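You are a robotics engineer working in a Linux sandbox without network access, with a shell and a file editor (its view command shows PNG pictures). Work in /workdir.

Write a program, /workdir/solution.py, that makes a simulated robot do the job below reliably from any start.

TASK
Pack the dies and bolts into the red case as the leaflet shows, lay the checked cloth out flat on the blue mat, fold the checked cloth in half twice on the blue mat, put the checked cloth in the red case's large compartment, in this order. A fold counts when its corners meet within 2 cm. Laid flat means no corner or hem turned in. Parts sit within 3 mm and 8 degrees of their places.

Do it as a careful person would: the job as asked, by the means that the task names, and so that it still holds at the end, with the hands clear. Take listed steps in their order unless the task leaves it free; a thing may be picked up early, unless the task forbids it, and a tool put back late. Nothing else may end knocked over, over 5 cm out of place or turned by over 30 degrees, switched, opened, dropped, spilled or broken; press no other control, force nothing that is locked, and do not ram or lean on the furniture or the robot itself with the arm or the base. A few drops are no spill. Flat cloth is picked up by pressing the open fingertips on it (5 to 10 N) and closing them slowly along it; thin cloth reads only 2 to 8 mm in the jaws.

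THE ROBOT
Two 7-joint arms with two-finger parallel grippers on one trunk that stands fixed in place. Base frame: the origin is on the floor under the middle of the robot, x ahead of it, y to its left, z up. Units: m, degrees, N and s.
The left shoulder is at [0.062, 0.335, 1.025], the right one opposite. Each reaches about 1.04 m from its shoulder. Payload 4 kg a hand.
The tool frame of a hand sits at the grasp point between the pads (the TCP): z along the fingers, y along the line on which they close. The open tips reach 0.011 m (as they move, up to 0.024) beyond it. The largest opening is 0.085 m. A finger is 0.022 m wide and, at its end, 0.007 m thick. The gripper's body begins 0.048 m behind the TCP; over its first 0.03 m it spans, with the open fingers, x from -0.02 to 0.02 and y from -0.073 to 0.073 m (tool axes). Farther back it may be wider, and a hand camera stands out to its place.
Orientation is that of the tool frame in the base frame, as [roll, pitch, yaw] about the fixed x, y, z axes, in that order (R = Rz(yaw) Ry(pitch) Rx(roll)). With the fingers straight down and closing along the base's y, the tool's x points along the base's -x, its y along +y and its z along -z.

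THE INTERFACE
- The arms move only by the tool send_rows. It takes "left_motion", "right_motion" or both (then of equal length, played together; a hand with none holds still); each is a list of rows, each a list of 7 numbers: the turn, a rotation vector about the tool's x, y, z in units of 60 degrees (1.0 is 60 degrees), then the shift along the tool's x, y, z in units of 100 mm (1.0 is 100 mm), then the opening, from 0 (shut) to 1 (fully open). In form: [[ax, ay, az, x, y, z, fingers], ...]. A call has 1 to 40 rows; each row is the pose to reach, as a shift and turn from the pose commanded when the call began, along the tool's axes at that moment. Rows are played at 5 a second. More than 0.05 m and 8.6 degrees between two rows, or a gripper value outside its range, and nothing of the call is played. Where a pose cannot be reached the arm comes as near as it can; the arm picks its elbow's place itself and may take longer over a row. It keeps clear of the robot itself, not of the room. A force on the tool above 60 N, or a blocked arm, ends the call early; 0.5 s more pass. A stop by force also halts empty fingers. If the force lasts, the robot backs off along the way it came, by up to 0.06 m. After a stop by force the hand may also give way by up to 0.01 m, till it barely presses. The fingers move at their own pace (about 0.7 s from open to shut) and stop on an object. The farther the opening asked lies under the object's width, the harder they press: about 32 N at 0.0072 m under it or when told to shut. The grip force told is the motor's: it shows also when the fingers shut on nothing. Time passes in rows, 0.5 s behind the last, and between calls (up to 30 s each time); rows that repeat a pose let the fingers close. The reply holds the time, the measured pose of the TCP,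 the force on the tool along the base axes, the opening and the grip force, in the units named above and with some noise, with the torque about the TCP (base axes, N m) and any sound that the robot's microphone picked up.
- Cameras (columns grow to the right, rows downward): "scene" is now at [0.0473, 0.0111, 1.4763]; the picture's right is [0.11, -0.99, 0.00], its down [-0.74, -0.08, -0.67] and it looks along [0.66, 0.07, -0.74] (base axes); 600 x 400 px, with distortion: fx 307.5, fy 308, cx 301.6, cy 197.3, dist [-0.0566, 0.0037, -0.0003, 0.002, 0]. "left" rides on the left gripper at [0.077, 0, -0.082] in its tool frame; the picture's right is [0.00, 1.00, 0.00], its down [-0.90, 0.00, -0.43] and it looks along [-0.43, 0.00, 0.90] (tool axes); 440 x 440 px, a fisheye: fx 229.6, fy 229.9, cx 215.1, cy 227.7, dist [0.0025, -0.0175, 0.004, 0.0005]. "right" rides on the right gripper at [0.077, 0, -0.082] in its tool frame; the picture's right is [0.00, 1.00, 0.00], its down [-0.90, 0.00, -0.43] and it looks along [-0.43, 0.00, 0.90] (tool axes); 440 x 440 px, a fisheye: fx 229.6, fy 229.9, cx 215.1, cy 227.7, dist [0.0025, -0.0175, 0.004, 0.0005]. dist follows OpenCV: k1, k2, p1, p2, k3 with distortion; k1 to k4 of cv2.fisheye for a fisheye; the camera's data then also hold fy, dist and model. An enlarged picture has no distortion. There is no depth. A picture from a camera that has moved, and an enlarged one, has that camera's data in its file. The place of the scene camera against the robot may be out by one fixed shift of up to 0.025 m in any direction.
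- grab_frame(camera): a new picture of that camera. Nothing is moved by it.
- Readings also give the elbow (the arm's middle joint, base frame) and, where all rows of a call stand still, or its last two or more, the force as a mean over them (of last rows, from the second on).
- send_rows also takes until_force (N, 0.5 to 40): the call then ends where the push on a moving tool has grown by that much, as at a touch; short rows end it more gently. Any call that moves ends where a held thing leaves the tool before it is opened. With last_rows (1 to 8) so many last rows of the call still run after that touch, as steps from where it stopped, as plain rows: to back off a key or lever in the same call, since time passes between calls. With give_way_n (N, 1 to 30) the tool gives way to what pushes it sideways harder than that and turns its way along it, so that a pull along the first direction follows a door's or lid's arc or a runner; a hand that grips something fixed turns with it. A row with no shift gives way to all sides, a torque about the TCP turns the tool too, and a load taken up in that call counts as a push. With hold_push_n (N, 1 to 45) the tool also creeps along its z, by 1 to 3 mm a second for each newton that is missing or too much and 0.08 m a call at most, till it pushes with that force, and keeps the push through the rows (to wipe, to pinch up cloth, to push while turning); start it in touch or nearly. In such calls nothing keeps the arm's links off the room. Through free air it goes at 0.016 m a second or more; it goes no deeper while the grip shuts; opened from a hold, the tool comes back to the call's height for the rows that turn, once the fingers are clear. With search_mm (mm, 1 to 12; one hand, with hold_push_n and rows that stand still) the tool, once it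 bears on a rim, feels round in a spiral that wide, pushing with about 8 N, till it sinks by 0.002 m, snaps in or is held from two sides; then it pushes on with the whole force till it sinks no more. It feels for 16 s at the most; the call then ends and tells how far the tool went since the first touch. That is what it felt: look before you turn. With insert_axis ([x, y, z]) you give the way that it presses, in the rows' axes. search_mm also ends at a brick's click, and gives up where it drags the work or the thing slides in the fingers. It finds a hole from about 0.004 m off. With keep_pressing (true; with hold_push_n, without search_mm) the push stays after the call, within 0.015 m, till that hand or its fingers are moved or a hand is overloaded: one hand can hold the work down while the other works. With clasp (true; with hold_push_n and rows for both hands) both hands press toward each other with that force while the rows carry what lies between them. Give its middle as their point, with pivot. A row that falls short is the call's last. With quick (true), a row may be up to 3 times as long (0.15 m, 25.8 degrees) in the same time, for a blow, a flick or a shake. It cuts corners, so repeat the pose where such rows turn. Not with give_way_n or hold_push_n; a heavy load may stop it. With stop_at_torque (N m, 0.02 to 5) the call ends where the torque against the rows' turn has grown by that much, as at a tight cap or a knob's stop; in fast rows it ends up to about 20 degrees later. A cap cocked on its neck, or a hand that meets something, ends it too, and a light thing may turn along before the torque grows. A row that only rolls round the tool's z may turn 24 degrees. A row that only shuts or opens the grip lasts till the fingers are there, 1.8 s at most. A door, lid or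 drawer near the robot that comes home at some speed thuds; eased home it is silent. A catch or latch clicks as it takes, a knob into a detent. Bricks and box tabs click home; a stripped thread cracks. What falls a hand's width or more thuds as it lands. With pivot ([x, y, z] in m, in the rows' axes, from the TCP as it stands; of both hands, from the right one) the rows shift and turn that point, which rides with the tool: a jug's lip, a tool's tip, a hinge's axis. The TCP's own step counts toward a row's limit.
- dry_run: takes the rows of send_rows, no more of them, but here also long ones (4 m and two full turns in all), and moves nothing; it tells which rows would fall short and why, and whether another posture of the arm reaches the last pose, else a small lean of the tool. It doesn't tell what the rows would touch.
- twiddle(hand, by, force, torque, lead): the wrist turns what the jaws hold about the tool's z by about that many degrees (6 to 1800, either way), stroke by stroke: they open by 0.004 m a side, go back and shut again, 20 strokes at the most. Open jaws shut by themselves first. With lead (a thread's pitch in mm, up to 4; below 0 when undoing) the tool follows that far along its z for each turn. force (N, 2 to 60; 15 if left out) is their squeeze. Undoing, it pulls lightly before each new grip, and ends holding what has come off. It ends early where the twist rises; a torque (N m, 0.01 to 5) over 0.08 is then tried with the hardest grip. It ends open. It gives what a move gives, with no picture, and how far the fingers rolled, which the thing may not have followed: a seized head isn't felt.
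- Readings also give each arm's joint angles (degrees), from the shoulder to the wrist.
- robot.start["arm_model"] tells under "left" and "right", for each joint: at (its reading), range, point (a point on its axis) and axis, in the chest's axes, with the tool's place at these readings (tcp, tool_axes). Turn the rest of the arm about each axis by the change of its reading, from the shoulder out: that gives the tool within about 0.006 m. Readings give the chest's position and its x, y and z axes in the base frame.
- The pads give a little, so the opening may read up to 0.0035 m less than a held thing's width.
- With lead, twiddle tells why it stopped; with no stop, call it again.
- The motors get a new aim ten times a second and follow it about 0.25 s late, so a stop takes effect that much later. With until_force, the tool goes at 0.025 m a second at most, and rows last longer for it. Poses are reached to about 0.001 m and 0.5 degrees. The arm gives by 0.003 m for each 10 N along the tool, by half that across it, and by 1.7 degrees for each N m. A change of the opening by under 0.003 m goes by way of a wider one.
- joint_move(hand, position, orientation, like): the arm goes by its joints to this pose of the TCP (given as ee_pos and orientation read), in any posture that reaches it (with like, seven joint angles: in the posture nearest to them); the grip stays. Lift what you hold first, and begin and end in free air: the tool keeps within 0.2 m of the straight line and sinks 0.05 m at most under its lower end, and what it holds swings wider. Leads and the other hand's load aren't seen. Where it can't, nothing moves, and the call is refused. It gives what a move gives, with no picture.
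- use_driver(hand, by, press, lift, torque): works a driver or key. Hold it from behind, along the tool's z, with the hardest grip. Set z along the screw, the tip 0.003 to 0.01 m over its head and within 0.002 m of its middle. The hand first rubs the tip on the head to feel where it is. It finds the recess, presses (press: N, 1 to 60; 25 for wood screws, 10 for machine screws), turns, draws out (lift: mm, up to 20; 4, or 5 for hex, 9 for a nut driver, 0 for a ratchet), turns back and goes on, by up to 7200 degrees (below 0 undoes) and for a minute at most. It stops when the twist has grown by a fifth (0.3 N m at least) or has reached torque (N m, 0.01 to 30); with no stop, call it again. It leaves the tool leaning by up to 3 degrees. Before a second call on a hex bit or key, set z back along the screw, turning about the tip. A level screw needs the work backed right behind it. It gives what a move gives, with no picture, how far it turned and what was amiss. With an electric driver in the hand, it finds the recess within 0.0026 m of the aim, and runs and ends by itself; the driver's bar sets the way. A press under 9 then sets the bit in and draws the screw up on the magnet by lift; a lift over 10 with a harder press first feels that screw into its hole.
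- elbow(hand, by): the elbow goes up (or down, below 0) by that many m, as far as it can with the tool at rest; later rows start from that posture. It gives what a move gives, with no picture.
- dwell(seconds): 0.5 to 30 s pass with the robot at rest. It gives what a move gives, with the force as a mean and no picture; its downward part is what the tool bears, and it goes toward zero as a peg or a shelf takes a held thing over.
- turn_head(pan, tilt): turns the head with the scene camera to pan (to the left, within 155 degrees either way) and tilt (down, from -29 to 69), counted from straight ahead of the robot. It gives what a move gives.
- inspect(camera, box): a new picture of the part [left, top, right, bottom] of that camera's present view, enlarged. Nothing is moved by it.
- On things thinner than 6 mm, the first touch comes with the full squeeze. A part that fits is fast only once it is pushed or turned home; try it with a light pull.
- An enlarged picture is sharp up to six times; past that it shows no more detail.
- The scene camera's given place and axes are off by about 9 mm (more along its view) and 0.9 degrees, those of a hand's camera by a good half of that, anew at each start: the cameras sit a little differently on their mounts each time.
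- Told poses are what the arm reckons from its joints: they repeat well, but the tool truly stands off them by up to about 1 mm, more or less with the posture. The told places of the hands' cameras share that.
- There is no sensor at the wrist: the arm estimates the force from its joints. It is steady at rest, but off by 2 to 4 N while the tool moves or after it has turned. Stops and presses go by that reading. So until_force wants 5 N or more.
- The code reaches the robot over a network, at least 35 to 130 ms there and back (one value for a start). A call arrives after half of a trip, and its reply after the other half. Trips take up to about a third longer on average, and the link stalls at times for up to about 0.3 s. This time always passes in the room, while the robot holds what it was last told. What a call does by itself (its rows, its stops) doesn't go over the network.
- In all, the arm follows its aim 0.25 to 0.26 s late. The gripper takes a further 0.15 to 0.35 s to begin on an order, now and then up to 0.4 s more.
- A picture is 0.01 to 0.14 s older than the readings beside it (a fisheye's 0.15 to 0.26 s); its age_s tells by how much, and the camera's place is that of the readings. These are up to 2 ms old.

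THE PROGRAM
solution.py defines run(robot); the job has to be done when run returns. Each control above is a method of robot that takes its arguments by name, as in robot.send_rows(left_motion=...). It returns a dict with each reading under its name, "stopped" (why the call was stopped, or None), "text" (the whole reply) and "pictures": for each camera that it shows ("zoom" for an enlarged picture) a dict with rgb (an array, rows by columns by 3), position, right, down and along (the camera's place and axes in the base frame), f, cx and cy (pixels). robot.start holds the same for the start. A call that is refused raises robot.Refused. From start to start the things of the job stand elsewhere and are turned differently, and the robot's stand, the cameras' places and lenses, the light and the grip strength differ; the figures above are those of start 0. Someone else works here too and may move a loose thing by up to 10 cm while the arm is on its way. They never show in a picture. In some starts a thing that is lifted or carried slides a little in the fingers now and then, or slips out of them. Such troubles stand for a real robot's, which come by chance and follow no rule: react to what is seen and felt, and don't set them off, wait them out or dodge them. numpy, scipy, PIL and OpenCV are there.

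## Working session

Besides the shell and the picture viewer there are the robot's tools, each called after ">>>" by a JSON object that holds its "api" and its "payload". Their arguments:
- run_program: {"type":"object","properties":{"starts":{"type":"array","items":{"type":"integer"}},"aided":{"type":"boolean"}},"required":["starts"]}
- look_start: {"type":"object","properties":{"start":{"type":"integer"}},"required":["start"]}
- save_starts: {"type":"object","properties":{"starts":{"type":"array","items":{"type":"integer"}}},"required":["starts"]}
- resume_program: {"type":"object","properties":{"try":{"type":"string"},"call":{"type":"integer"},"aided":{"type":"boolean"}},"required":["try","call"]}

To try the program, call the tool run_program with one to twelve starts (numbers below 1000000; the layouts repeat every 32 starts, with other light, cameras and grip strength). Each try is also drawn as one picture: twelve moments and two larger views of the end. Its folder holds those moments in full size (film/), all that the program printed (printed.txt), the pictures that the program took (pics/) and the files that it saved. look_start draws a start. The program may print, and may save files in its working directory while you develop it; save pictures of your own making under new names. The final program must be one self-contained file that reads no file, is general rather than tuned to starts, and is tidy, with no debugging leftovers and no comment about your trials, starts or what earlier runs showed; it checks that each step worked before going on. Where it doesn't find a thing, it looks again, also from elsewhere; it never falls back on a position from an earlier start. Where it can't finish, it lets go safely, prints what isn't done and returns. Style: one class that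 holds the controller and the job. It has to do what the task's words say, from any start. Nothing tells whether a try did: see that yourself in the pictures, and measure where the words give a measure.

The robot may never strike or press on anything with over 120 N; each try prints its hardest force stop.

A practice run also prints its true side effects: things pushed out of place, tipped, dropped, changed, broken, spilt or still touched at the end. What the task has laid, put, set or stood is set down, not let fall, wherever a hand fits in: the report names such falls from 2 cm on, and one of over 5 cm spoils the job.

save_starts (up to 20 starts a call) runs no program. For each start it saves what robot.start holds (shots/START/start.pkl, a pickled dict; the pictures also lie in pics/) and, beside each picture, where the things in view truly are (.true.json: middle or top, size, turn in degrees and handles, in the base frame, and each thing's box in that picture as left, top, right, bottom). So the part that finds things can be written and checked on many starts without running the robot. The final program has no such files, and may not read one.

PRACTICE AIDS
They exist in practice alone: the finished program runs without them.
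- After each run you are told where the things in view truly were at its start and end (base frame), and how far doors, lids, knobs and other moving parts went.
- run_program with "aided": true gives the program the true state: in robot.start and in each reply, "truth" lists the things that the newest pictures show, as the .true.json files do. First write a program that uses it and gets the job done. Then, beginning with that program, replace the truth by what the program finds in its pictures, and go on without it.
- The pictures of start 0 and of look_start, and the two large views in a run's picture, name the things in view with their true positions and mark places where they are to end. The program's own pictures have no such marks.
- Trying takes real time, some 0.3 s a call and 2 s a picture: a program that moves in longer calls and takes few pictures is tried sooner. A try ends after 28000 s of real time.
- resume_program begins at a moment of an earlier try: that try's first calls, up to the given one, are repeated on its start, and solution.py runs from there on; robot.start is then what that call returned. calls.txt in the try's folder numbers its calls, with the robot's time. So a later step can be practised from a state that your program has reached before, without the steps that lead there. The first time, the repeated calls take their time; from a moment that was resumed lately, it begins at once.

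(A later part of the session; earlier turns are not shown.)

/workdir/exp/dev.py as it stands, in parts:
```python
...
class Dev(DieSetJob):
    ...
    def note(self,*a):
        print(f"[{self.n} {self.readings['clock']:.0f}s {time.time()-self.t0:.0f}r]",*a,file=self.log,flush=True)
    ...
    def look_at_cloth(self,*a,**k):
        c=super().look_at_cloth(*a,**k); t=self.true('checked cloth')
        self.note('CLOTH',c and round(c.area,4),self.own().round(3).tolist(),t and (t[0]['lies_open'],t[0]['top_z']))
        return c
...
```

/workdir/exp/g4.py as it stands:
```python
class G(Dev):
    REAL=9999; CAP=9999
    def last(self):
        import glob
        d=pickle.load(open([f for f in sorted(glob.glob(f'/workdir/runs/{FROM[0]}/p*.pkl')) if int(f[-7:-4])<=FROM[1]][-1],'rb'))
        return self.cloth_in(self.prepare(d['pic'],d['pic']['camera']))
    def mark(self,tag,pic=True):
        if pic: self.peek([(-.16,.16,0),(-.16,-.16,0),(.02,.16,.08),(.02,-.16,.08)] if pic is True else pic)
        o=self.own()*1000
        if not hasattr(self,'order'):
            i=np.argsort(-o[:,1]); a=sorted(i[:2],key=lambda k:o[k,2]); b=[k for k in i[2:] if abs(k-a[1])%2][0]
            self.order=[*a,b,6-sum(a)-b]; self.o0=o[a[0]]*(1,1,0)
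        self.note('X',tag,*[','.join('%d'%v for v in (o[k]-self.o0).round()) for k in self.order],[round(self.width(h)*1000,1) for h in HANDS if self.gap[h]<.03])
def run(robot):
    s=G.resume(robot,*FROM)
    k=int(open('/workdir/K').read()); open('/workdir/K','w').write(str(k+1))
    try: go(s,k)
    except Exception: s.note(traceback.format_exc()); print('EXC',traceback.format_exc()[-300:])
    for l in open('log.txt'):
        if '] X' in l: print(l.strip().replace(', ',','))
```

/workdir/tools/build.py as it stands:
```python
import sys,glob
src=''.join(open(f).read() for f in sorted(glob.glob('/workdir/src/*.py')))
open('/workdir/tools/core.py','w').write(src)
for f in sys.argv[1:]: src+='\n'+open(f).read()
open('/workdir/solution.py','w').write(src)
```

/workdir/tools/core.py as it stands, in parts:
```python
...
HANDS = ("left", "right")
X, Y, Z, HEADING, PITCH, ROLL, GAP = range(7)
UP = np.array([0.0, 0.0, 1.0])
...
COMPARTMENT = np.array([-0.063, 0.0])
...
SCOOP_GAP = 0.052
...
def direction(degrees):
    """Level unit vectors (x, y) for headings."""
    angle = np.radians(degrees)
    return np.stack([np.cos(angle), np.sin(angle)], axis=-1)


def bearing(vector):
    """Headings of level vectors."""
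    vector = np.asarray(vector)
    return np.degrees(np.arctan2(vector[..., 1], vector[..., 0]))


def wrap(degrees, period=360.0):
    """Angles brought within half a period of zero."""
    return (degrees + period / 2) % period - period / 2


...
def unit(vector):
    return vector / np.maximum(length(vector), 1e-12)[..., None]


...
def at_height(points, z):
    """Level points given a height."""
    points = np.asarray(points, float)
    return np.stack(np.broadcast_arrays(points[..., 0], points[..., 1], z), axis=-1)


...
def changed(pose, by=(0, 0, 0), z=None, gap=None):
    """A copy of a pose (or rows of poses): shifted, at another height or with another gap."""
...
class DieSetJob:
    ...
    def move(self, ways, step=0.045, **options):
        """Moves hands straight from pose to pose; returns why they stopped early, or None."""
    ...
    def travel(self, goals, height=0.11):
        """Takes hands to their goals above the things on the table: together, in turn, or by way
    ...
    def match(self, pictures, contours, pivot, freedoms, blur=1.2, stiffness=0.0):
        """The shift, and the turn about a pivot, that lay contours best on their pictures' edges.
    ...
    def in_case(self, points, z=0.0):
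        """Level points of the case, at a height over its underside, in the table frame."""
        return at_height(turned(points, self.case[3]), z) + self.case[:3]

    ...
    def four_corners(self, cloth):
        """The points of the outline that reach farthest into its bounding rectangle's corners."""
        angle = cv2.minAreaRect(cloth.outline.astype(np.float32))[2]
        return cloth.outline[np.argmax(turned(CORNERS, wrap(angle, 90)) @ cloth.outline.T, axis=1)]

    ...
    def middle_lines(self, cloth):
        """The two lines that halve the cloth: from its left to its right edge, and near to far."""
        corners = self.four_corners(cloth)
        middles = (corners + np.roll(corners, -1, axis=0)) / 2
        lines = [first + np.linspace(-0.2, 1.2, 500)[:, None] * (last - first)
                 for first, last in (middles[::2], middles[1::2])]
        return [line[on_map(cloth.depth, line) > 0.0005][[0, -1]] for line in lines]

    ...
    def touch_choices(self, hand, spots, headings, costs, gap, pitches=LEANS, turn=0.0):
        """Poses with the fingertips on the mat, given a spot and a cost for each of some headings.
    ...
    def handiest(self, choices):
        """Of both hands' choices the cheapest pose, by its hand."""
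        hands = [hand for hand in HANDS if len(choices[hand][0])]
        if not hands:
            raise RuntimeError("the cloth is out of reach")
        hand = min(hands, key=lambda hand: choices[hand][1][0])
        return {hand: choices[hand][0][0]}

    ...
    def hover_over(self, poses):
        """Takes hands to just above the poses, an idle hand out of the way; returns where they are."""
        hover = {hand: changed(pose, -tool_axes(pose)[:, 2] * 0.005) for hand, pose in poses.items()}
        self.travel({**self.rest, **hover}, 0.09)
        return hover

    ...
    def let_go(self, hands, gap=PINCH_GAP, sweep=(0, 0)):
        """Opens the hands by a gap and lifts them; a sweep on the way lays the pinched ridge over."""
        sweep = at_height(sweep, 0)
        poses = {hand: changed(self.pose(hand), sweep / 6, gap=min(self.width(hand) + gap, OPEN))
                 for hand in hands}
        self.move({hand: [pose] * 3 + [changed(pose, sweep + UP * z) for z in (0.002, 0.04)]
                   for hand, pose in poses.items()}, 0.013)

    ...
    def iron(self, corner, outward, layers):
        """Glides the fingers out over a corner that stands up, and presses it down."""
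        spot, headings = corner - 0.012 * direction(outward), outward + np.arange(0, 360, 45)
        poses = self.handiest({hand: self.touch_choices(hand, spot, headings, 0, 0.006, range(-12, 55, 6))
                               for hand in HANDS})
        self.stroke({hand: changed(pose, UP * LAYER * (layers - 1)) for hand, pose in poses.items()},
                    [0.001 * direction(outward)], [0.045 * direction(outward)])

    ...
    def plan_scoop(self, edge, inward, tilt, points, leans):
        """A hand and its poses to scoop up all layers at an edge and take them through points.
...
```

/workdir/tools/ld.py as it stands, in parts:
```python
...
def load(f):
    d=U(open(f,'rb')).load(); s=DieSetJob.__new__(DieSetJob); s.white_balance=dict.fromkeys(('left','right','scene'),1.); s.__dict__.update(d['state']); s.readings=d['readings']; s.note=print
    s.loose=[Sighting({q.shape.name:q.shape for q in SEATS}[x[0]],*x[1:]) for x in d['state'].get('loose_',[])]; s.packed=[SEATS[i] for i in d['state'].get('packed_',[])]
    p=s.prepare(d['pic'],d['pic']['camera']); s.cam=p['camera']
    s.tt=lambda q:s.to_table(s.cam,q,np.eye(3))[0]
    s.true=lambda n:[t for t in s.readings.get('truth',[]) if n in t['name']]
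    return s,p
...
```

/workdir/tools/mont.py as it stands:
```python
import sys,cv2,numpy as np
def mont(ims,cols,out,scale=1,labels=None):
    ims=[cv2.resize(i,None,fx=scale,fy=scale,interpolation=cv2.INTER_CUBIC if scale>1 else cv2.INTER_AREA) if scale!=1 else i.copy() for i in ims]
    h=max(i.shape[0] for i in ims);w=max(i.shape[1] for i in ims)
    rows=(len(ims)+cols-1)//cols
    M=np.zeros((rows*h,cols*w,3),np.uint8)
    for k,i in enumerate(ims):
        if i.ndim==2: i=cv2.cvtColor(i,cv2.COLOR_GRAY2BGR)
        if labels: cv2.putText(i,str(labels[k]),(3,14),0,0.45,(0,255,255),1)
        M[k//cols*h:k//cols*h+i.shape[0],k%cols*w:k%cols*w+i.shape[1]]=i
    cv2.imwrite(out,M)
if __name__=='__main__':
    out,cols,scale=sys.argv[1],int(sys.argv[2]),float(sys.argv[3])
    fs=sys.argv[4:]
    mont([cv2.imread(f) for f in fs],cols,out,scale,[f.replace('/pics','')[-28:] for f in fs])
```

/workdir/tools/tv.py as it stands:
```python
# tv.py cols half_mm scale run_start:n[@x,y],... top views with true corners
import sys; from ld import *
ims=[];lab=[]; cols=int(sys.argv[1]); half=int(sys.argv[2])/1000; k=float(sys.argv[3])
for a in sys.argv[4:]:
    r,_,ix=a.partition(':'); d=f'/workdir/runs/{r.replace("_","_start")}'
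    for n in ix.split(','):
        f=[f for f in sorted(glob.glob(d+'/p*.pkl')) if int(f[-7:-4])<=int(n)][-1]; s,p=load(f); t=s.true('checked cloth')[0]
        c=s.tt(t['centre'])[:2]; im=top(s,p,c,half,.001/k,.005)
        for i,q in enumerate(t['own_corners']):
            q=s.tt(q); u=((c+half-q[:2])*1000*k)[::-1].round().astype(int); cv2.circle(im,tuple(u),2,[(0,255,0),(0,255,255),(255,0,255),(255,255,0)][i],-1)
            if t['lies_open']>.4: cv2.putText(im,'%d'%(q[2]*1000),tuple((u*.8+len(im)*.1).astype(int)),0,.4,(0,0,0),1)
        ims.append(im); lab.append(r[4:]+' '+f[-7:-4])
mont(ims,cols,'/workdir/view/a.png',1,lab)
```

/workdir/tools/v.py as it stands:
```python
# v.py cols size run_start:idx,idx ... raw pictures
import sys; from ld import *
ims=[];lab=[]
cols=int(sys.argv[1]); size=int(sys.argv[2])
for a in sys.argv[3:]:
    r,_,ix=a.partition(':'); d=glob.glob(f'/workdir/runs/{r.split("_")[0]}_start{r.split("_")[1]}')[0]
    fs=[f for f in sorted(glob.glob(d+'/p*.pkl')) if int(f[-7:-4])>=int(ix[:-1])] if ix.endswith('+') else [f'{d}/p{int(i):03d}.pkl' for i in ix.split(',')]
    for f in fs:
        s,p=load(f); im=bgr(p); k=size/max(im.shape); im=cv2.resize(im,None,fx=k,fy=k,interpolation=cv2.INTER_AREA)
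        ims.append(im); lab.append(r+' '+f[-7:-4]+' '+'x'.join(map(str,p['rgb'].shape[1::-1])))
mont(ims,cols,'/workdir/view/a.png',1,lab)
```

View /workdir/view/a.png

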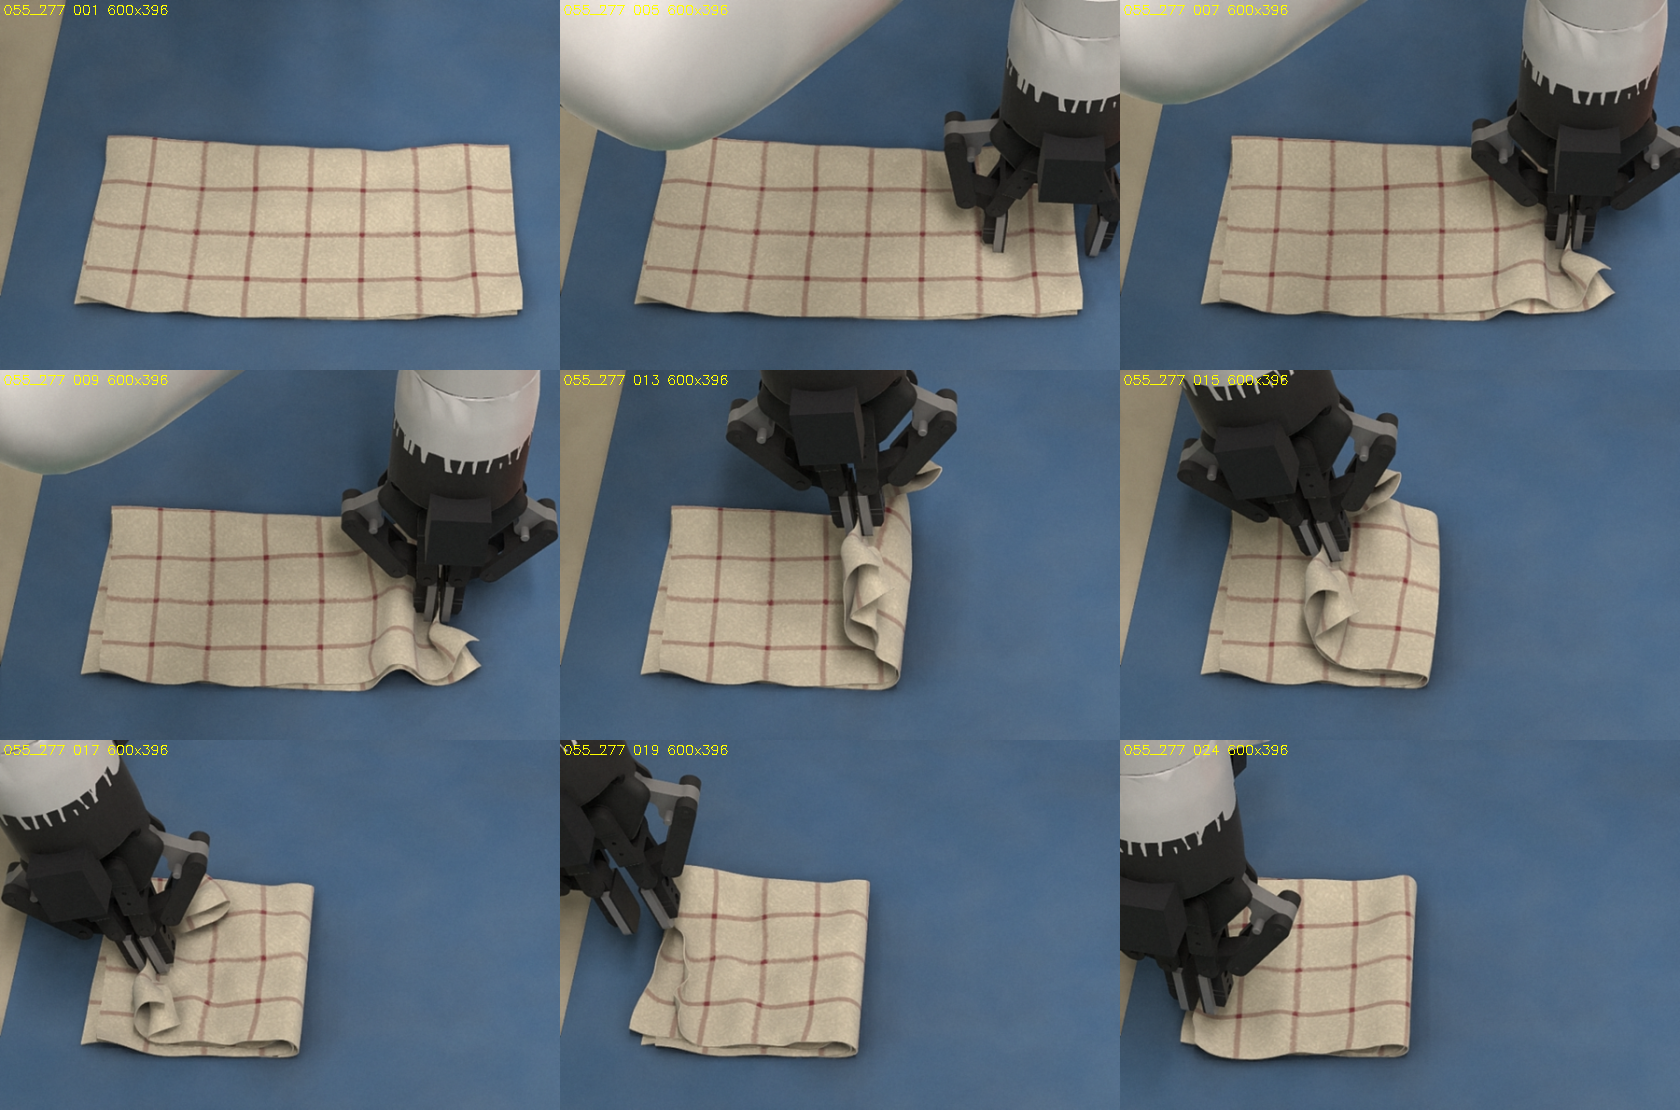

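```bash
cd /workdir && cat >> exp/g4.py <<'E'
def scoop(s,hand,pose,ahead,lag,extra,push,rows=5):
    pose=s.hover_over({hand:pose})[hand]; n=np.arange(1,rows+6)
    gaps=np.interp(n,(4,4+rows),(pose[GAP],0)); sh=np.interp(n,(4+lag,4+rows+lag),(0,pose[GAP]/2+extra))
    s.move({hand:[changed(pose,at_height(ahead*a,0),gap=g) for a,g in zip(sh,gaps)]},hold_push_n=push)
    s.move({hand: [changed(s.pose(hand), UP * 0.012)] * 2})
def f2(s,cloth,gap=.052,lag=-1,extra=0,push=14,tilt=2.5,lean=.4,share=.58,rows=5,hem=None,iron=True,sweep=.03,og=.014):
    global SCOOP_GAP; SCOOP_GAP=gap; hem=hem or gap-.01
    s.note('X',gap,lag,extra,push,tilt,lean,share,rows,hem)
    corners = s.four_corners(cloth)
    goal, edge = (1-share) * corners[[0, 3]] + share * corners[[1, 2]]
    ahead = unit(goal - edge)
    shares, heights, leans = np.transpose([(0.22, 0.055, 0), (0.5, 0.08, -12), (0.8, 0.055, -30), (1, 0.012, -36), (1.17, 0.03, -36)])
    points = edge + hem * ahead + np.outer(shares, goal - edge - 2 * hem * ahead)
    hand, way = s.plan_scoop(edge, bearing(ahead), tilt, at_height(points, heights), leans*lean)
    scoop(s,hand,way[0],ahead,lag,extra,push,rows); s.mark('lift')
    s.go({hand: way[1:-1]}, step=0.025); s.mark('over')
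    s.let_go([hand], og, ahead*sweep); s.mark('let')
    if iron: s.iron(corners[1], bearing(ahead) + 35, 4); s.mark('iron')
E
cat > exp/x.py <<'E'
FROM=('052_start277',84)
def go(s,k):
    cloth=s.last(); s.mark('start',0)
    f2(s,cloth,**[dict(),dict(gap=.032,lag=-1.5),dict(gap=.024,lag=-2,share=.75,sweep=.018)][k])
E
echo 0 > K; python3 tools/build.py exp/dev.py exp/g4.py exp/x.py
```

```text
(no output)
```

>>> {"api": "resume_program", "payload": {"try": "052_start277", "call": 84, "aided": true}}

```text
start 277: the program ran to its end; ended at 282 s after 13 calls; force stops 0; side effects: none; picture: runs/056_start277/film.png
truly, at the start (base frame, m): small socket die middle [0.63, 0.111, 0.753], turned 96.0 degrees; small spigot die middle [0.51, 0.394, 0.751], turned 59.0 degrees; medium socket die middle [0.571, 0.432, 0.752], turned 113.0 degrees; medium spigot die middle [0.588, 0.328, 0.752], turned 51.0 degrees; large socket die middle [0.524, 0.322, 0.753], turned 66.0 degrees; large spigot die middle [0.665, 0.203, 0.755], turned 86.0 degrees; die bolt middle [0.579, 0.379, 0.761], turned 116.0 degrees; die bolt middle [0.639, 0.277, 0.761], turned 170.0 degrees; checked cloth middle [0.798, 0.32, 0.755], its own corners [[0.785, 0.407, 0.746], [0.848, 0.381, 0.741], [0.723, 0.222, 0.743], [0.742, 0.371, 0.741]], 27% lying open; blue mat top [0.697, 0.06, 0.742], turned -90.0 degrees; red case's large compartment top [0.629, -0.245, 0.744], turned -90.0 degrees
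truly, at the end (base frame, m): small socket die middle [0.656, 0.408, 0.753], turned 95.0 degrees; small spigot die middle [0.51, 0.394, 0.751], turned 59.0 degrees; medium socket die middle [0.571, 0.432, 0.752], turned 113.0 degrees; medium spigot die middle [0.588, 0.328, 0.752], turned 51.0 degrees; large socket die middle [0.524, 0.322, 0.753], turned 66.0 degrees; large spigot die middle [0.656, 0.337, 0.756], turned 86.0 degrees; die bolt middle [0.579, 0.379, 0.761], turned 116.0 degrees; die bolt middle [0.639, 0.277, 0.761], turned 170.0 degrees; checked cloth middle [0.628, 0.13, 0.745], its own corners [[0.569, 0.194, 0.743], [0.569, 0.192, 0.747], [0.571, 0.196, 0.75], [0.571, 0.182, 0.763]], 25% lying open; blue mat top [0.697, 0.06, 0.742], turned -90.0 degrees; red case's large compartment top [0.629, -0.245, 0.744], turned -90.0 degrees; red die case middle [0.692, -0.245, 0.752], turned -90.0 degrees
[0 257s 0r] X start 0,0,3 1,-4,12 1,-266,8 1,-263,3 []
[0 257s 0r] X 0.052 -1 0 14 2.5 0.4 0.58 5 0.041999999999999996
[4 269s 54r] X lift 0,0,4 1,-4,12 11,-241,22 9,-234,10 [4.4]
[6 272s 77r] X over 0,0,4 1,-3,12 5,-55,30 7,-54,20 [4.0]
[8 275s 91r] X let 0,0,3 0,-2,7 2,2,10 6,-23,26 [18.0]
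[13 282s 113r] X iron 0,0,3 0,-2,7 2,2,10 2,-12,23 [5.9]
```

>>> {"api": "resume_program", "payload": {"try": "052_start277", "call": 84, "aided": true}}

```text
start 277: the program ran to its end; ended at 277 s after 13 calls; force stops 0; side effects: none; picture: runs/057_start277/film.png
truly, at the start (base frame, m): small socket die middle [0.63, 0.111, 0.753], turned 96.0 degrees; small spigot die middle [0.51, 0.394, 0.751], turned 59.0 degrees; medium socket die middle [0.571, 0.432, 0.752], turned 113.0 degrees; medium spigot die middle [0.588, 0.328, 0.752], turned 51.0 degrees; large socket die middle [0.524, 0.322, 0.753], turned 66.0 degrees; large spigot die middle [0.665, 0.203, 0.755], turned 86.0 degrees; die bolt middle [0.579, 0.379, 0.761], turned 116.0 degrees; die bolt middle [0.639, 0.277, 0.761], turned 170.0 degrees; checked cloth middle [0.798, 0.32, 0.755], its own corners [[0.785, 0.407, 0.746], [0.848, 0.381, 0.741], [0.723, 0.222, 0.743], [0.742, 0.371, 0.741]], 27% lying open; blue mat top [0.697, 0.06, 0.742], turned -90.0 degrees; red case's large compartment top [0.629, -0.245, 0.744], turned -90.0 degrees
truly, at the end (base frame, m): small socket die middle [0.656, 0.408, 0.753], turned 95.0 degrees; small spigot die middle [0.51, 0.394, 0.751], turned 59.0 degrees; medium socket die middle [0.571, 0.432, 0.752], turned 113.0 degrees; medium spigot die middle [0.588, 0.328, 0.752], turned 51.0 degrees; large socket die middle [0.524, 0.322, 0.753], turned 66.0 degrees; large spigot die middle [0.656, 0.337, 0.756], turned 86.0 degrees; die bolt middle [0.579, 0.379, 0.761], turned 116.0 degrees; die bolt middle [0.639, 0.277, 0.761], turned 170.0 degrees; checked cloth middle [0.627, 0.136, 0.746], its own corners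 [[0.568, 0.193, 0.743], [0.568, 0.192, 0.745], [0.571, 0.208, 0.749], [0.573, 0.196, 0.762]], 26% lying open; blue mat top [0.697, 0.06, 0.742], turned -90.0 degrees; red case's large compartment top [0.629, -0.245, 0.744], turned -90.0 degrees; red die case middle [0.692, -0.245, 0.752], turned -90.0 degrees
[0 257s 0r] X start 0,0,3 1,-4,12 1,-266,8 1,-263,3 []
[0 257s 0r] X 0.032 -1.5 0 14 2.5 0.4 0.58 5 0.022
[4 264s 21r] X lift -1,-1,3 0,-5,12 14,-251,31 20,-249,24 [2.4]
[6 267s 37r] X over -1,-1,3 1,-3,12 11,-27,42 18,-29,35 [2.4]
[8 270s 46r] X let -1,-1,3 -1,-2,5 2,14,10 4,-4,23 [16.5]
[13 277s 65r] X iron -1,-1,3 -1,-2,5 2,14,9 4,2,22 [5.3]
```

>>> {"api": "resume_program", "payload": {"try": "052_start277", "call": 84, "aided": true}}

```text
start 277: the program ran to its end; ended at 282 s after 14 calls; force stops 0; side effects: none; picture: runs/058_start277/film.png
truly, at the start (base frame, m): small socket die middle [0.63, 0.111, 0.753], turned 96.0 degrees; small spigot die middle [0.51, 0.394, 0.751], turned 59.0 degrees; medium socket die middle [0.571, 0.432, 0.752], turned 113.0 degrees; medium spigot die middle [0.588, 0.328, 0.752], turned 51.0 degrees; large socket die middle [0.524, 0.322, 0.753], turned 66.0 degrees; large spigot die middle [0.665, 0.203, 0.755], turned 86.0 degrees; die bolt middle [0.579, 0.379, 0.761], turned 116.0 degrees; die bolt middle [0.639, 0.277, 0.761], turned 170.0 degrees; checked cloth middle [0.798, 0.32, 0.755], its own corners [[0.785, 0.407, 0.746], [0.848, 0.381, 0.741], [0.723, 0.222, 0.743], [0.742, 0.371, 0.741]], 27% lying open; blue mat top [0.697, 0.06, 0.742], turned -90.0 degrees; red case's large compartment top [0.629, -0.245, 0.744], turned -90.0 degrees
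truly, at the end (base frame, m): small socket die middle [0.656, 0.408, 0.753], turned 95.0 degrees; small spigot die middle [0.51, 0.394, 0.751], turned 59.0 degrees; medium socket die middle [0.571, 0.432, 0.752], turned 113.0 degrees; medium spigot die middle [0.588, 0.328, 0.752], turned 51.0 degrees; large socket die middle [0.524, 0.322, 0.753], turned 66.0 degrees; large spigot die middle [0.656, 0.337, 0.756], turned 86.0 degrees; die bolt middle [0.579, 0.379, 0.761], turned 116.0 degrees; die bolt middle [0.639, 0.277, 0.761], turned 170.0 degrees; checked cloth middle [0.627, 0.061, 0.745], its own corners [[0.568, 0.193, 0.743], [0.567, 0.186, 0.753], [0.567, -0.049, 0.752], [0.57, -0.069, 0.743]], 51% lying open; blue mat top [0.697, 0.06, 0.742], turned -90.0 degrees; red case's large compartment top [0.629, -0.245, 0.744], turned -90.0 degrees; red die case middle [0.692, -0.245, 0.752], turned -90.0 degrees
[0 257s 0r] X start 0,0,3 1,-4,12 1,-266,8 1,-263,3 []
[0 257s 0r] X 0.024 -2 0 14 2.5 0.4 0.75 5 0.014
[4 269s 44r] X lift -1,-1,3 -2,-8,13 6,-245,14 1,-261,3 [4.8]
[7 273s 56r] X over -1,-1,3 -2,-8,13 -2,-243,12 1,-263,3 [0.0]
[9 275s 61r] X let -1,-1,3 -2,-8,13 -2,-243,12 1,-263,3 [14.1]
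[14 282s 74r] X iron -1,-1,3 -2,-8,13 -2,-243,12 1,-263,3 [5.9]
```

```bash
cd /workdir/tools && python3 v.py 4 480 056_277:4,6,8,13 057_277:4,6,8,13 058_277:4,7
```

```text
(no output)
```

View /workdir/view/a.png

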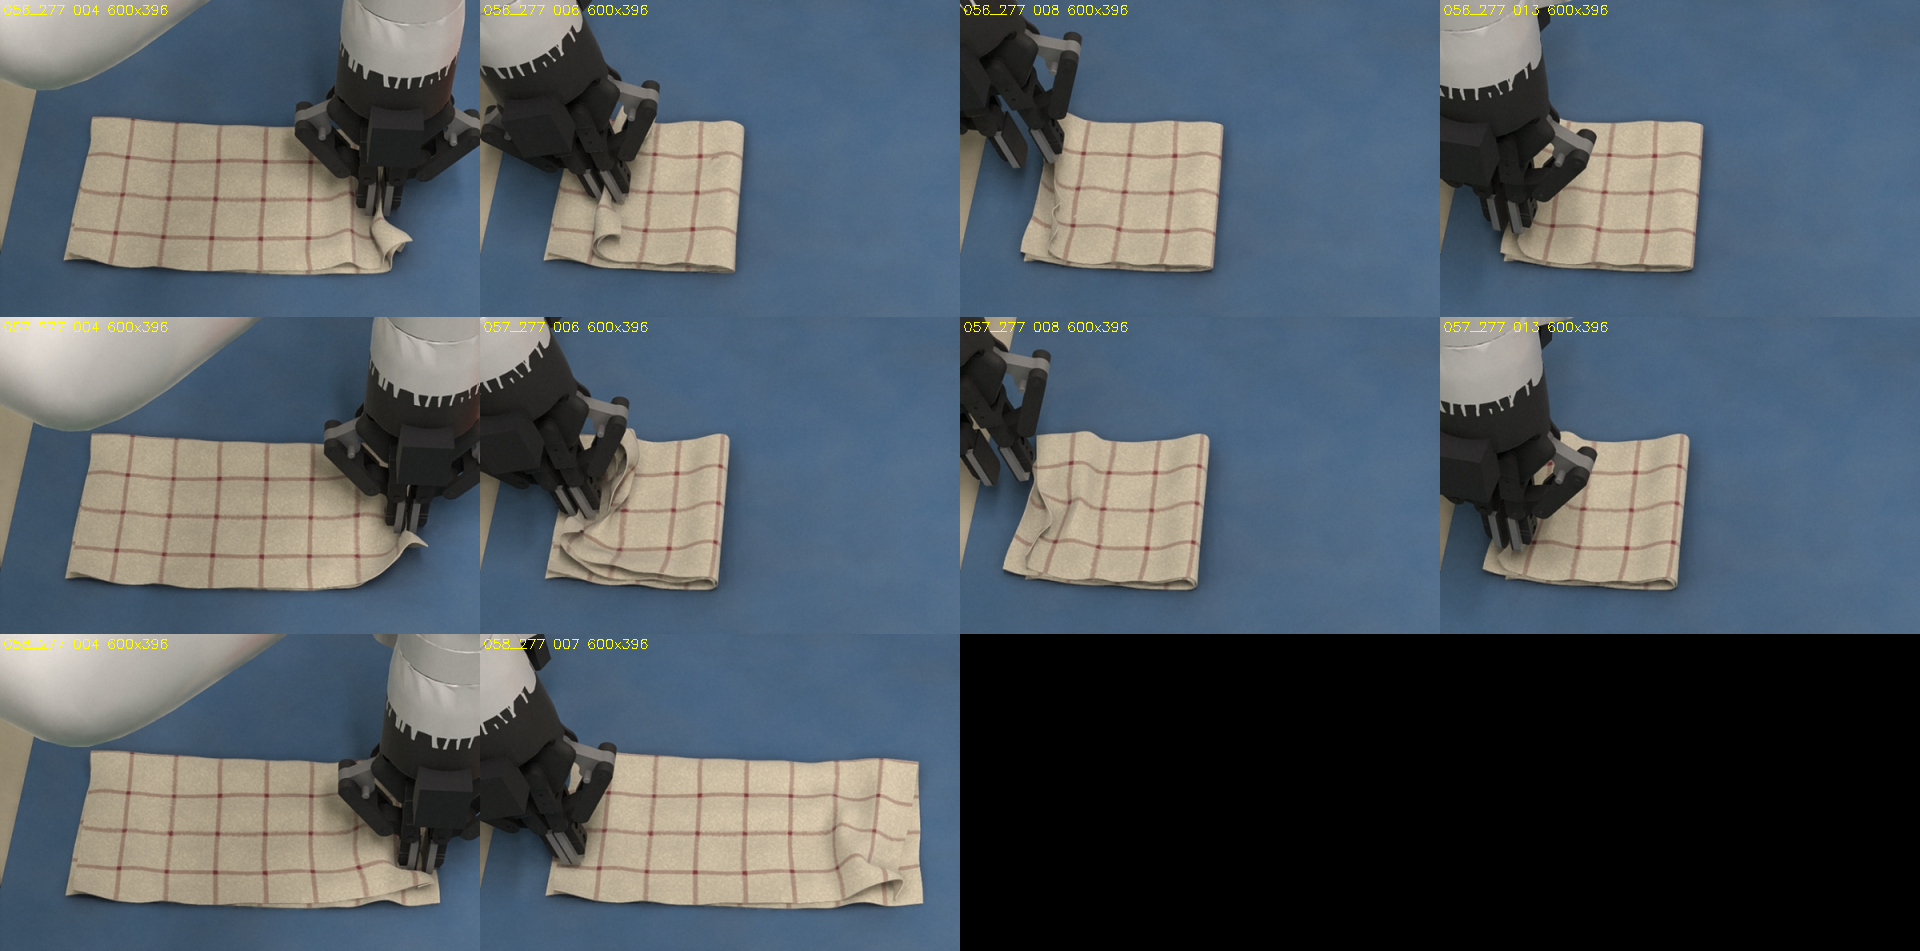

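```bash
cd /workdir && cat >> exp/g4.py <<'E'
def dab(s,spot,heading,push,rows,gap=.006):
    poses=s.handiest({h:s.touch_choices(h,spot,(heading,heading+180),0,gap,(0,6,12)) for h in HANDS})
    h,=poses; p=changed(poses[h],UP*.011)
    s.travel({**s.rest,h:p},.05); s.move({h:[p]*rows},hold_push_n=push); s.move({h:[changed(s.pose(h),UP*.05)]})
def stow(s,cloth,gap=.052,lag=-1,extra=0,push=14,tilt=2.5,lean=0,rows=5):
    global SCOOP_GAP; SCOOP_GAP=gap
    asides, heights = np.array((0.2, 0.12, 0.025, -0.02, -0.036))+gap-.052, (0.025, 0.05, 0.05, 0.035, 0.012)
    points = s.in_case(COMPARTMENT + np.outer(asides, (0, 1)), heights)
    hems, crease = s.middle_lines(cloth)[0]
    hand, way = s.plan_scoop(crease, bearing(hems - crease), tilt, points, np.ones(5)*lean)
    scoop(s,hand,way[0],unit(hems-crease),lag,extra,push,rows); s.mark('slift')
    way[:, HEADING] += wrap(s.case[3] - way[0, HEADING], 90); B=[(-.16,-.2,0),(-.16,-.41,0),(.02,-.2,.06),(.02,-.41,.06)]
    s.go({hand: way[1:]}, step=0.025); s.mark('in',B)
    s.let_go([hand], 0.016, 0.018 * direction(s.case[3] - 90)); s.mark('slet',B)
E
cat > exp/x.py <<'E'
FROM=('052_start277',84)
def go(s,k):
    cloth=s.last(); s.mark('start',0); c=s.four_corners(cloth)[1]
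    f2(s,cloth,**[dict(share=.45,gap=.044),dict(gap=.032,lag=-1.5)][k])
    dab(s,c+(.012,-.024),0,25,16,.008); s.mark('dab')
    cloth=s.look_at_cloth(4); stow(s,cloth,gap=.044)
E
echo 0 > K; python3 tools/build.py exp/dev.py exp/g4.py exp/x.py; cd tools; python3 -c "
from ld import *
s,p=load('/workdir/runs/052_start277/p084.pkl'); print(s.case)"
```

```text
[-0.0038 -0.3059  0.      0.0453]
```

>>> {"api": "resume_program", "payload": {"try": "052_start277", "call": 84, "aided": true}}

```text
start 277: the program ran to its end; ended at 307 s after 27 calls; force stops 0; side effects: none; picture: runs/059_start277/film.png
truly, at the start (base frame, m): small socket die middle [0.63, 0.111, 0.753], turned 96.0 degrees; small spigot die middle [0.51, 0.394, 0.751], turned 59.0 degrees; medium socket die middle [0.571, 0.432, 0.752], turned 113.0 degrees; medium spigot die middle [0.588, 0.328, 0.752], turned 51.0 degrees; large socket die middle [0.524, 0.322, 0.753], turned 66.0 degrees; large spigot die middle [0.665, 0.203, 0.755], turned 86.0 degrees; die bolt middle [0.579, 0.379, 0.761], turned 116.0 degrees; die bolt middle [0.639, 0.277, 0.761], turned 170.0 degrees; checked cloth middle [0.798, 0.32, 0.755], its own corners [[0.785, 0.407, 0.746], [0.848, 0.381, 0.741], [0.723, 0.222, 0.743], [0.742, 0.371, 0.741]], 27% lying open; blue mat top [0.697, 0.06, 0.742], turned -90.0 degrees; red case's large compartment top [0.629, -0.245, 0.744], turned -90.0 degrees
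truly, at the end (base frame, m): small socket die middle [0.656, 0.408, 0.753], turned 95.0 degrees; small spigot die middle [0.51, 0.394, 0.751], turned 59.0 degrees; medium socket die middle [0.571, 0.432, 0.752], turned 113.0 degrees; medium spigot die middle [0.588, 0.328, 0.752], turned 51.0 degrees; large socket die middle [0.524, 0.322, 0.753], turned 66.0 degrees; large spigot die middle [0.656, 0.337, 0.756], turned 86.0 degrees; die bolt middle [0.579, 0.379, 0.761], turned 116.0 degrees; die bolt middle [0.639, 0.277, 0.761], turned 170.0 degrees; checked cloth middle [0.629, -0.258, 0.749], its own corners [[0.57, -0.199, 0.745], [0.57, -0.2, 0.747], [0.57, -0.187, 0.752], [0.568, -0.205, 0.761]], 25% lying open; blue mat top [0.697, 0.06, 0.742], turned -90.0 degrees; red case's large compartment top [0.629, -0.245, 0.744], turned -90.0 degrees; red die case middle [0.692, -0.245, 0.752], turned -90.0 degrees
[0 257s 0r] X start 0,0,3 1,-4,12 1,-266,8 1,-263,3 []
[0 257s 0r] X 0.044 -1 0 14 2.5 0.4 0.45 5 0.033999999999999996
[4 268s 31r] X lift 0,0,4 0,-5,12 14,-258,6 16,-260,3 [2.9]
[6 272s 47r] X over 0,0,3 1,-3,12 3,-50,25 12,-63,9 [2.9]
[8 274s 58r] X let 0,0,3 0,-2,7 1,9,11 3,-10,25 [16.7]
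[13 282s 79r] X iron 0,0,3 -1,-2,4 -3,11,8 -7,1,23 [5.5]
[17 288s 104r] X dab 0,0,3 -1,-2,4 -3,11,8 -7,1,23 [7.7]
[23 300s 146r] X slift -1,5,3 -2,4,4 -4,17,8 -4,6,21 [3.5]
[25 305s 180r] X in 0,-394,5 0,-395,7 -1,-381,12 -2,-398,22 [3.5]
[27 307s 192r] X slet 0,-393,5 0,-394,7 0,-381,12 -2,-399,21 [19.6]
```

```bash
cd /workdir/tools && ls ../runs/059_start277/p*.pkl | tr '\n' ' ' | sed 's/[^ ]*\/p//g'; python3 v.py 4 480 059_277:4,6,8,19,23,25,27 052_277:75
```

```text
004.pkl 006.pkl 008.pkl 013.pkl 017.pkl 019.pkl 023.pkl 025.pkl 027.pkl 
```

View /workdir/view/a.png

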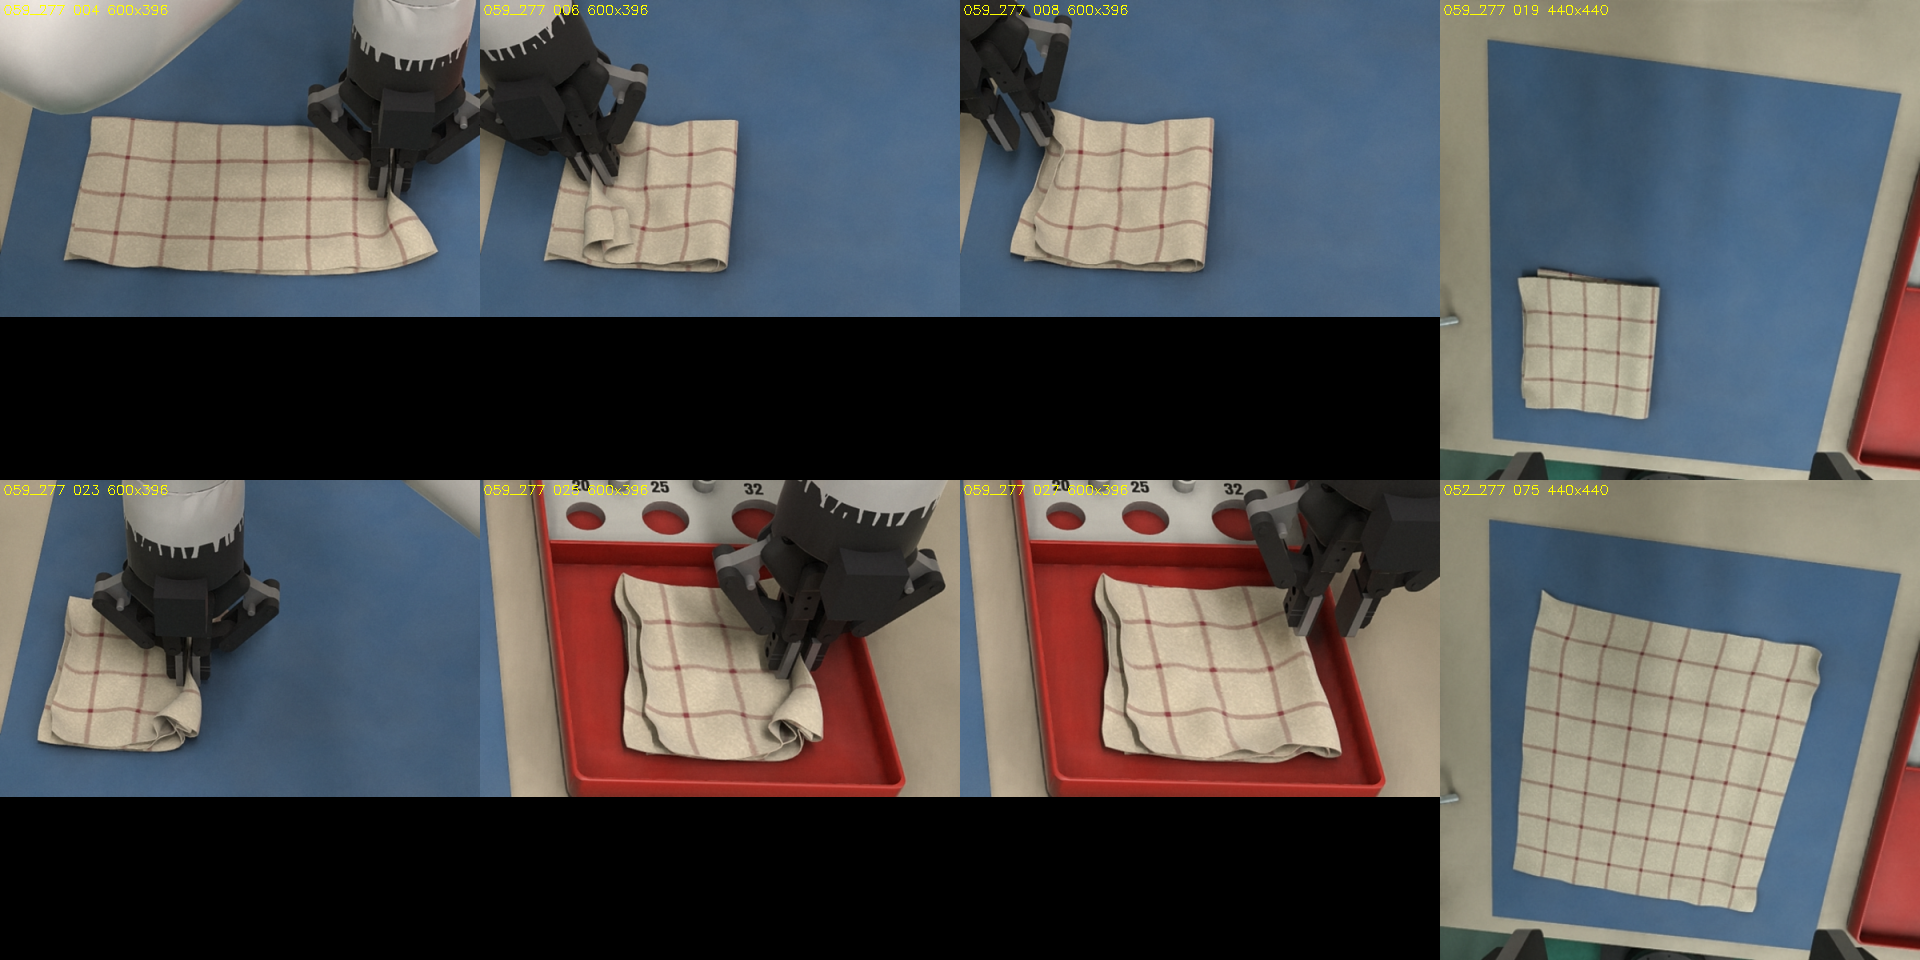

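```bash
cd /workdir/tools && cat > t45.py <<'E'
import sys,re,glob,numpy as np,ast
I=lambda v:','.join('%d'%x for x in v)
for r in sys.argv[1:]:
 for d in sorted(glob.glob(f'/workdir/runs/{r}_*')):
    st=d.split('start')[1]; C=None; f=None; CF=None
    for l in open(d+'/log.txt'):
        m=re.match(r'\[(\d+) (\d+)s (\d+)r\] (\S*)(.*)',l)
        if not m: continue
        n,t,real,k,x=m.groups()
        if k=='FOLD': CF=C; nf=n
        if k=='TURN': f='T'; C1=C
        if k=='CLOTH':
            C=np.array(ast.literal_eval(x[x.index('[['):x.index(']]')+2]))*1000
            if f and CF is not None:
                mv=np.linalg.norm(C-C1,axis=1); a=np.argsort(mv); lo=sorted(a[:2],key=lambda i:C1[i,2]+C[i,2]*.1); l3=[k for k in a[2:] if abs(k-lo[1])%2]
                if l3 and mv[a[2]]>200:
                    o=[*lo,l3[0],6-sum(lo)-l3[0]]; print(r,st,nf,'flat z',I(CF[o,2]),'F1',I(C1[o,2]),'F2',I(C[o,2]))
            f=None
E
python3 t45.py 050 051 052 053 054
```

```text
051 128 357 flat z 11,3,3,3 F1 10,14,6,5 F2 3,12,17,27
051 129 283 flat z 3,3,14,4 F1 3,3,15,3 F2 3,3,4,13
051 131 198 flat z 3,3,3,3 F1 3,4,3,3 F2 3,3,5,19
051 131 307 flat z 15,5,3,3 F1 3,7,3,4 F2 3,4,21,12
051 133 264 flat z 3,3,3,3 F1 7,11,4,10 F2 4,6,12,12
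051 135 318 flat z 9,3,13,3 F1 3,4,13,3 F2 3,3,7,14
051 138 283 flat z 3,11,3,3 F1 5,13,3,9 F2 4,6,9,3
051 142 353 flat z 11,5,3,10 F1 3,11,5,3 F2 3,7,13,14
051 144 395 flat z 3,3,3,7 F1 3,5,15,7 F2 3,4,3,5
051 144 470 flat z 4,3,3,8 F1 3,3,4,3 F2 3,5,20,18
051 146 366 flat z 3,9,4,3 F1 14,17,6,5 F2 12,11,13,14
051 152 375 flat z 8,5,5,4 F1 4,6,11,13 F2 4,6,9,11
051 152 459 flat z 4,6,5,4 F1 5,6,4,5 F2 4,7,28,23
052 259 98 flat z 6,3,3,3 F1 3,4,3,10 F2 3,3,12,6
052 262 68 flat z 7,12,3,3 F1 3,15,3,3 F2 3,8,6,10
052 277 75 flat z 20,7,8,9 F1 3,8,12,3 F2 3,3,3,15
052 277 146 flat z 8,12,8,4 F1 4,12,8,7 F2 4,9,4,24
052 281 141 flat z 7,3,3,3 F1 3,3,3,3 F2 3,3,3,3
052 300 102 flat z 2,3,12,3 F1 3,3,8,3 F2 3,4,3,13
053 323 226 flat z 3,3,19,3 F1 3,3,20,10 F2 3,3,3,9
054 385 224 flat z 3,3,4,3 F1 3,3,8,7 F2 3,3,8,16
054 385 358 flat z 3,3,4,3 F1 3,3,6,7 F2 3,3,11,12
054 388 448 flat z 20,3,3,15 F1 3,3,8,3 F2 3,4,17,25
054 389 228 flat z 3,4,9,4 F1 3,5,9,3 F2 3,5,3,5
054 391 227 flat z 4,3,4,3 F1 3,3,9,3 F2 3,3,5,13
054 391 419 flat z 14,8,3,8 F1 3,12,3,3 F2 3,8,15,19
054 398 273 flat z 3,3,3,3 F1 3,5,4,4 F2 3,5,12,10
054 436 424 flat z 9,3,3,3 F1 3,9,6,3 F2 3,7,13,12
054 438 265 flat z 11,3,8,5 F1 3,7,12,7 F2 3,4,8,9
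054 438 347 flat z 21,3,15,5 F1 3,6,17,3 F2 2,3,4,21
054 438 488 flat z 20,8,14,7 F1 3,6,15,3 F2 3,6,9,11
054 440 398 flat z 4,3,3,15 F1 3,3,3,3 F2 3,4,10,17
054 446 365 flat z 3,12,3,3 F1 3,10,3,3 F2 3,5,8,13
054 446 475 flat z 13,3,9,3 F1 3,3,16,8 F2 3,3,3,9
054 446 568 flat z 19,3,9,8 F1 3,3,8,4 F2 3,3,10,12
```

```bash
cd /workdir/tools && python3 cn.py 054 426 389 388 385 2>&1 | cut -c1-1100; grep CLOTH ../runs/054_start426/log.txt | awk '{print $1}' | tr -d '[' | tr '\n' ' '
```

```text
385 S10/209:96[. . . .] F1=6
   S-28/173:87[. . . 23] x-15:91[. . . 24] x-15:91[. . . 25] S-93/192:86[. . 15 .] S1/170:93[. . 6 .] y+15:96[. . 5 .] y+15:97[. . . .] F1=13
   S-95/152:76[17 . . 13] S-93/197:81[2^ . . 2^] y+15:89[. . . .] x-29:94[. . . 3^] y-57:94[. . . 4^] y+32:95[0^ . . 3^] S-93/188:87[. . 5^ 2^] y-41:94[. . 6^ .] y+61:97[. . 5^ .] y-43:96[. . 7^ .] y+54:97[. . 4^ .]
388 E36/171:77[27 . . .] E-4/195:79[21 . . .] E-5/148:80[. . . 12] E82/210:86[24 . . .] x-60:93[. . . .] x-15:91[. . . .] E-78/173:94[. . . 6^] x-43:95[. . . 5^] x+28:96[. . . 6^] x-23:96[. . . 5^] y-24:97[. . . 5^] L3:87[. . . 3^] y+33:90[. . . 3^] y-28:97[4^ . . 3^] F1=13
   E-93/199:81[26 . . .] x-74:89[6 . . .] x+50:88[18 . . .] E-84/159:80[. . . 3^] B6/192:81[24 . . 1^] x-15:83[12 . . 0^] E76/185:83[1^ 13^ . .] y-37:89[5^ 12^ . .]
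389 S58/175:86[. . . .] y-65:89[. . . .] y+68:95[. . . .] y-48:97[. . . .] F1=10
   S36/146:80[18 19 6 4^] S99/190:84[4^ 13 13^ 5] S-18/201:89[. 5^ 14^ .] y+14:90[. 0^ 14^ .] y+14:83[. 0^ 15 .] S90/140:82[. . 17 12] S4/191:82[. . 9^ 18^] y+15:83[5 . 8^ 21^] S79/175:84[6 . . 3^] x-26:90[. . . 11^] S9/194:95[5 . . 11^] x-14:94[. 7 . 10^] x-15:90[. . . 10^] S89/139:81[10^ 8 30 0^] S-3/122:82[10^ 7 16 0^] S21/197:76[9^ . 61 0^]
426 E-47/208:78[. . 25 24^] E-2/191:83[. . 20 17^] y+31:86[. . 28^ 18^] y+14:88[. . 28 18^] E-2/176:89[. . 6 16^] y+51:92[. . 5 16^] y+15:92[. . 7 16^] E-87/212:93[. . 18 .] y+18:93[. . 18 .] y+15:92[. . 18 .] E6/183:92[. . 18 .] y+29:93[. . 18 .] y+14:92[. . 18 .] E3/183:92[. . 18 .] y+29:93[. . 18 .] y+14:92[. . 18 .] E0/191:94[. . 19 .] x+14:94[. . 19 5] y+31:95[. . 18 .] E1/191:94[. . 19 .] x+15:95[. . 18 6] y+32:95[. . 18 .] E3/191:94[. . 18 .] x+15:93[. . 18 .] y+30:94[. . 17 .] E3/192:94[. . 18 .] x+15:94[. . 18 .] y+27:93[. . 19 .] E1/193:93[. . 18 .] x+15:93[. . 18 .] x+14:93[. . 18 .] E0/179:94[. . 19 .] y+36:94[. . 18 .] x+14:94[. . 18 4] E3/179:94[. . 19 .] x+14:94[. . 18 5] y+31:94[. . 19 .] E0/191:94[. . 19 .]
253 263 274 284 294 304 311 322 335 341 347 357 363 369 380 386 392 402 408 414 424 430 436 446 452 458 468 474 480 490 496 503 513 519 525 535 541 547 557 563 569 579 585 591 601 
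```

```bash
cd /workdir/tools && python3 tv.py 4 180 1.3 054_426:322,335,357,369,380,446,468,601; grep -E "PAIR" ../runs/054_start426/log.txt | tail -4 | cut -c1-220
```

```text
[525 1335s 3165r] PAIR 0.8542004655406313 148.43689581775865 90 [array([0.1179, 0.1286]), array([ 0.1129, -0.073 ])] [array([ 0.7151, 18.    ]), array([ 0.7151, 30.    ])]
[547 1392s 3310r] PAIR 0.7 161.56555064687683 90 [array([0.1566, 0.0806]), array([ 0.157, -0.116])] [array([ 0.1169, 24.    ]), array([ 0.1169, 30.    ])]
[569 1455s 3468r] PAIR 0.7 135.04596235502254 90 [array([0.1256, 0.1249]), array([ 0.114, -0.072])] [array([-2.4798, 18.    ]), array([-2.4798, 30.    ])]
[591 1512s 3607r] PAIR 0.7 133.46775846855476 90 [array([0.1176, 0.1319]), array([ 0.1147, -0.073 ])] [array([-0.748, 18.   ]), array([-0.748, 30.   ])]
```

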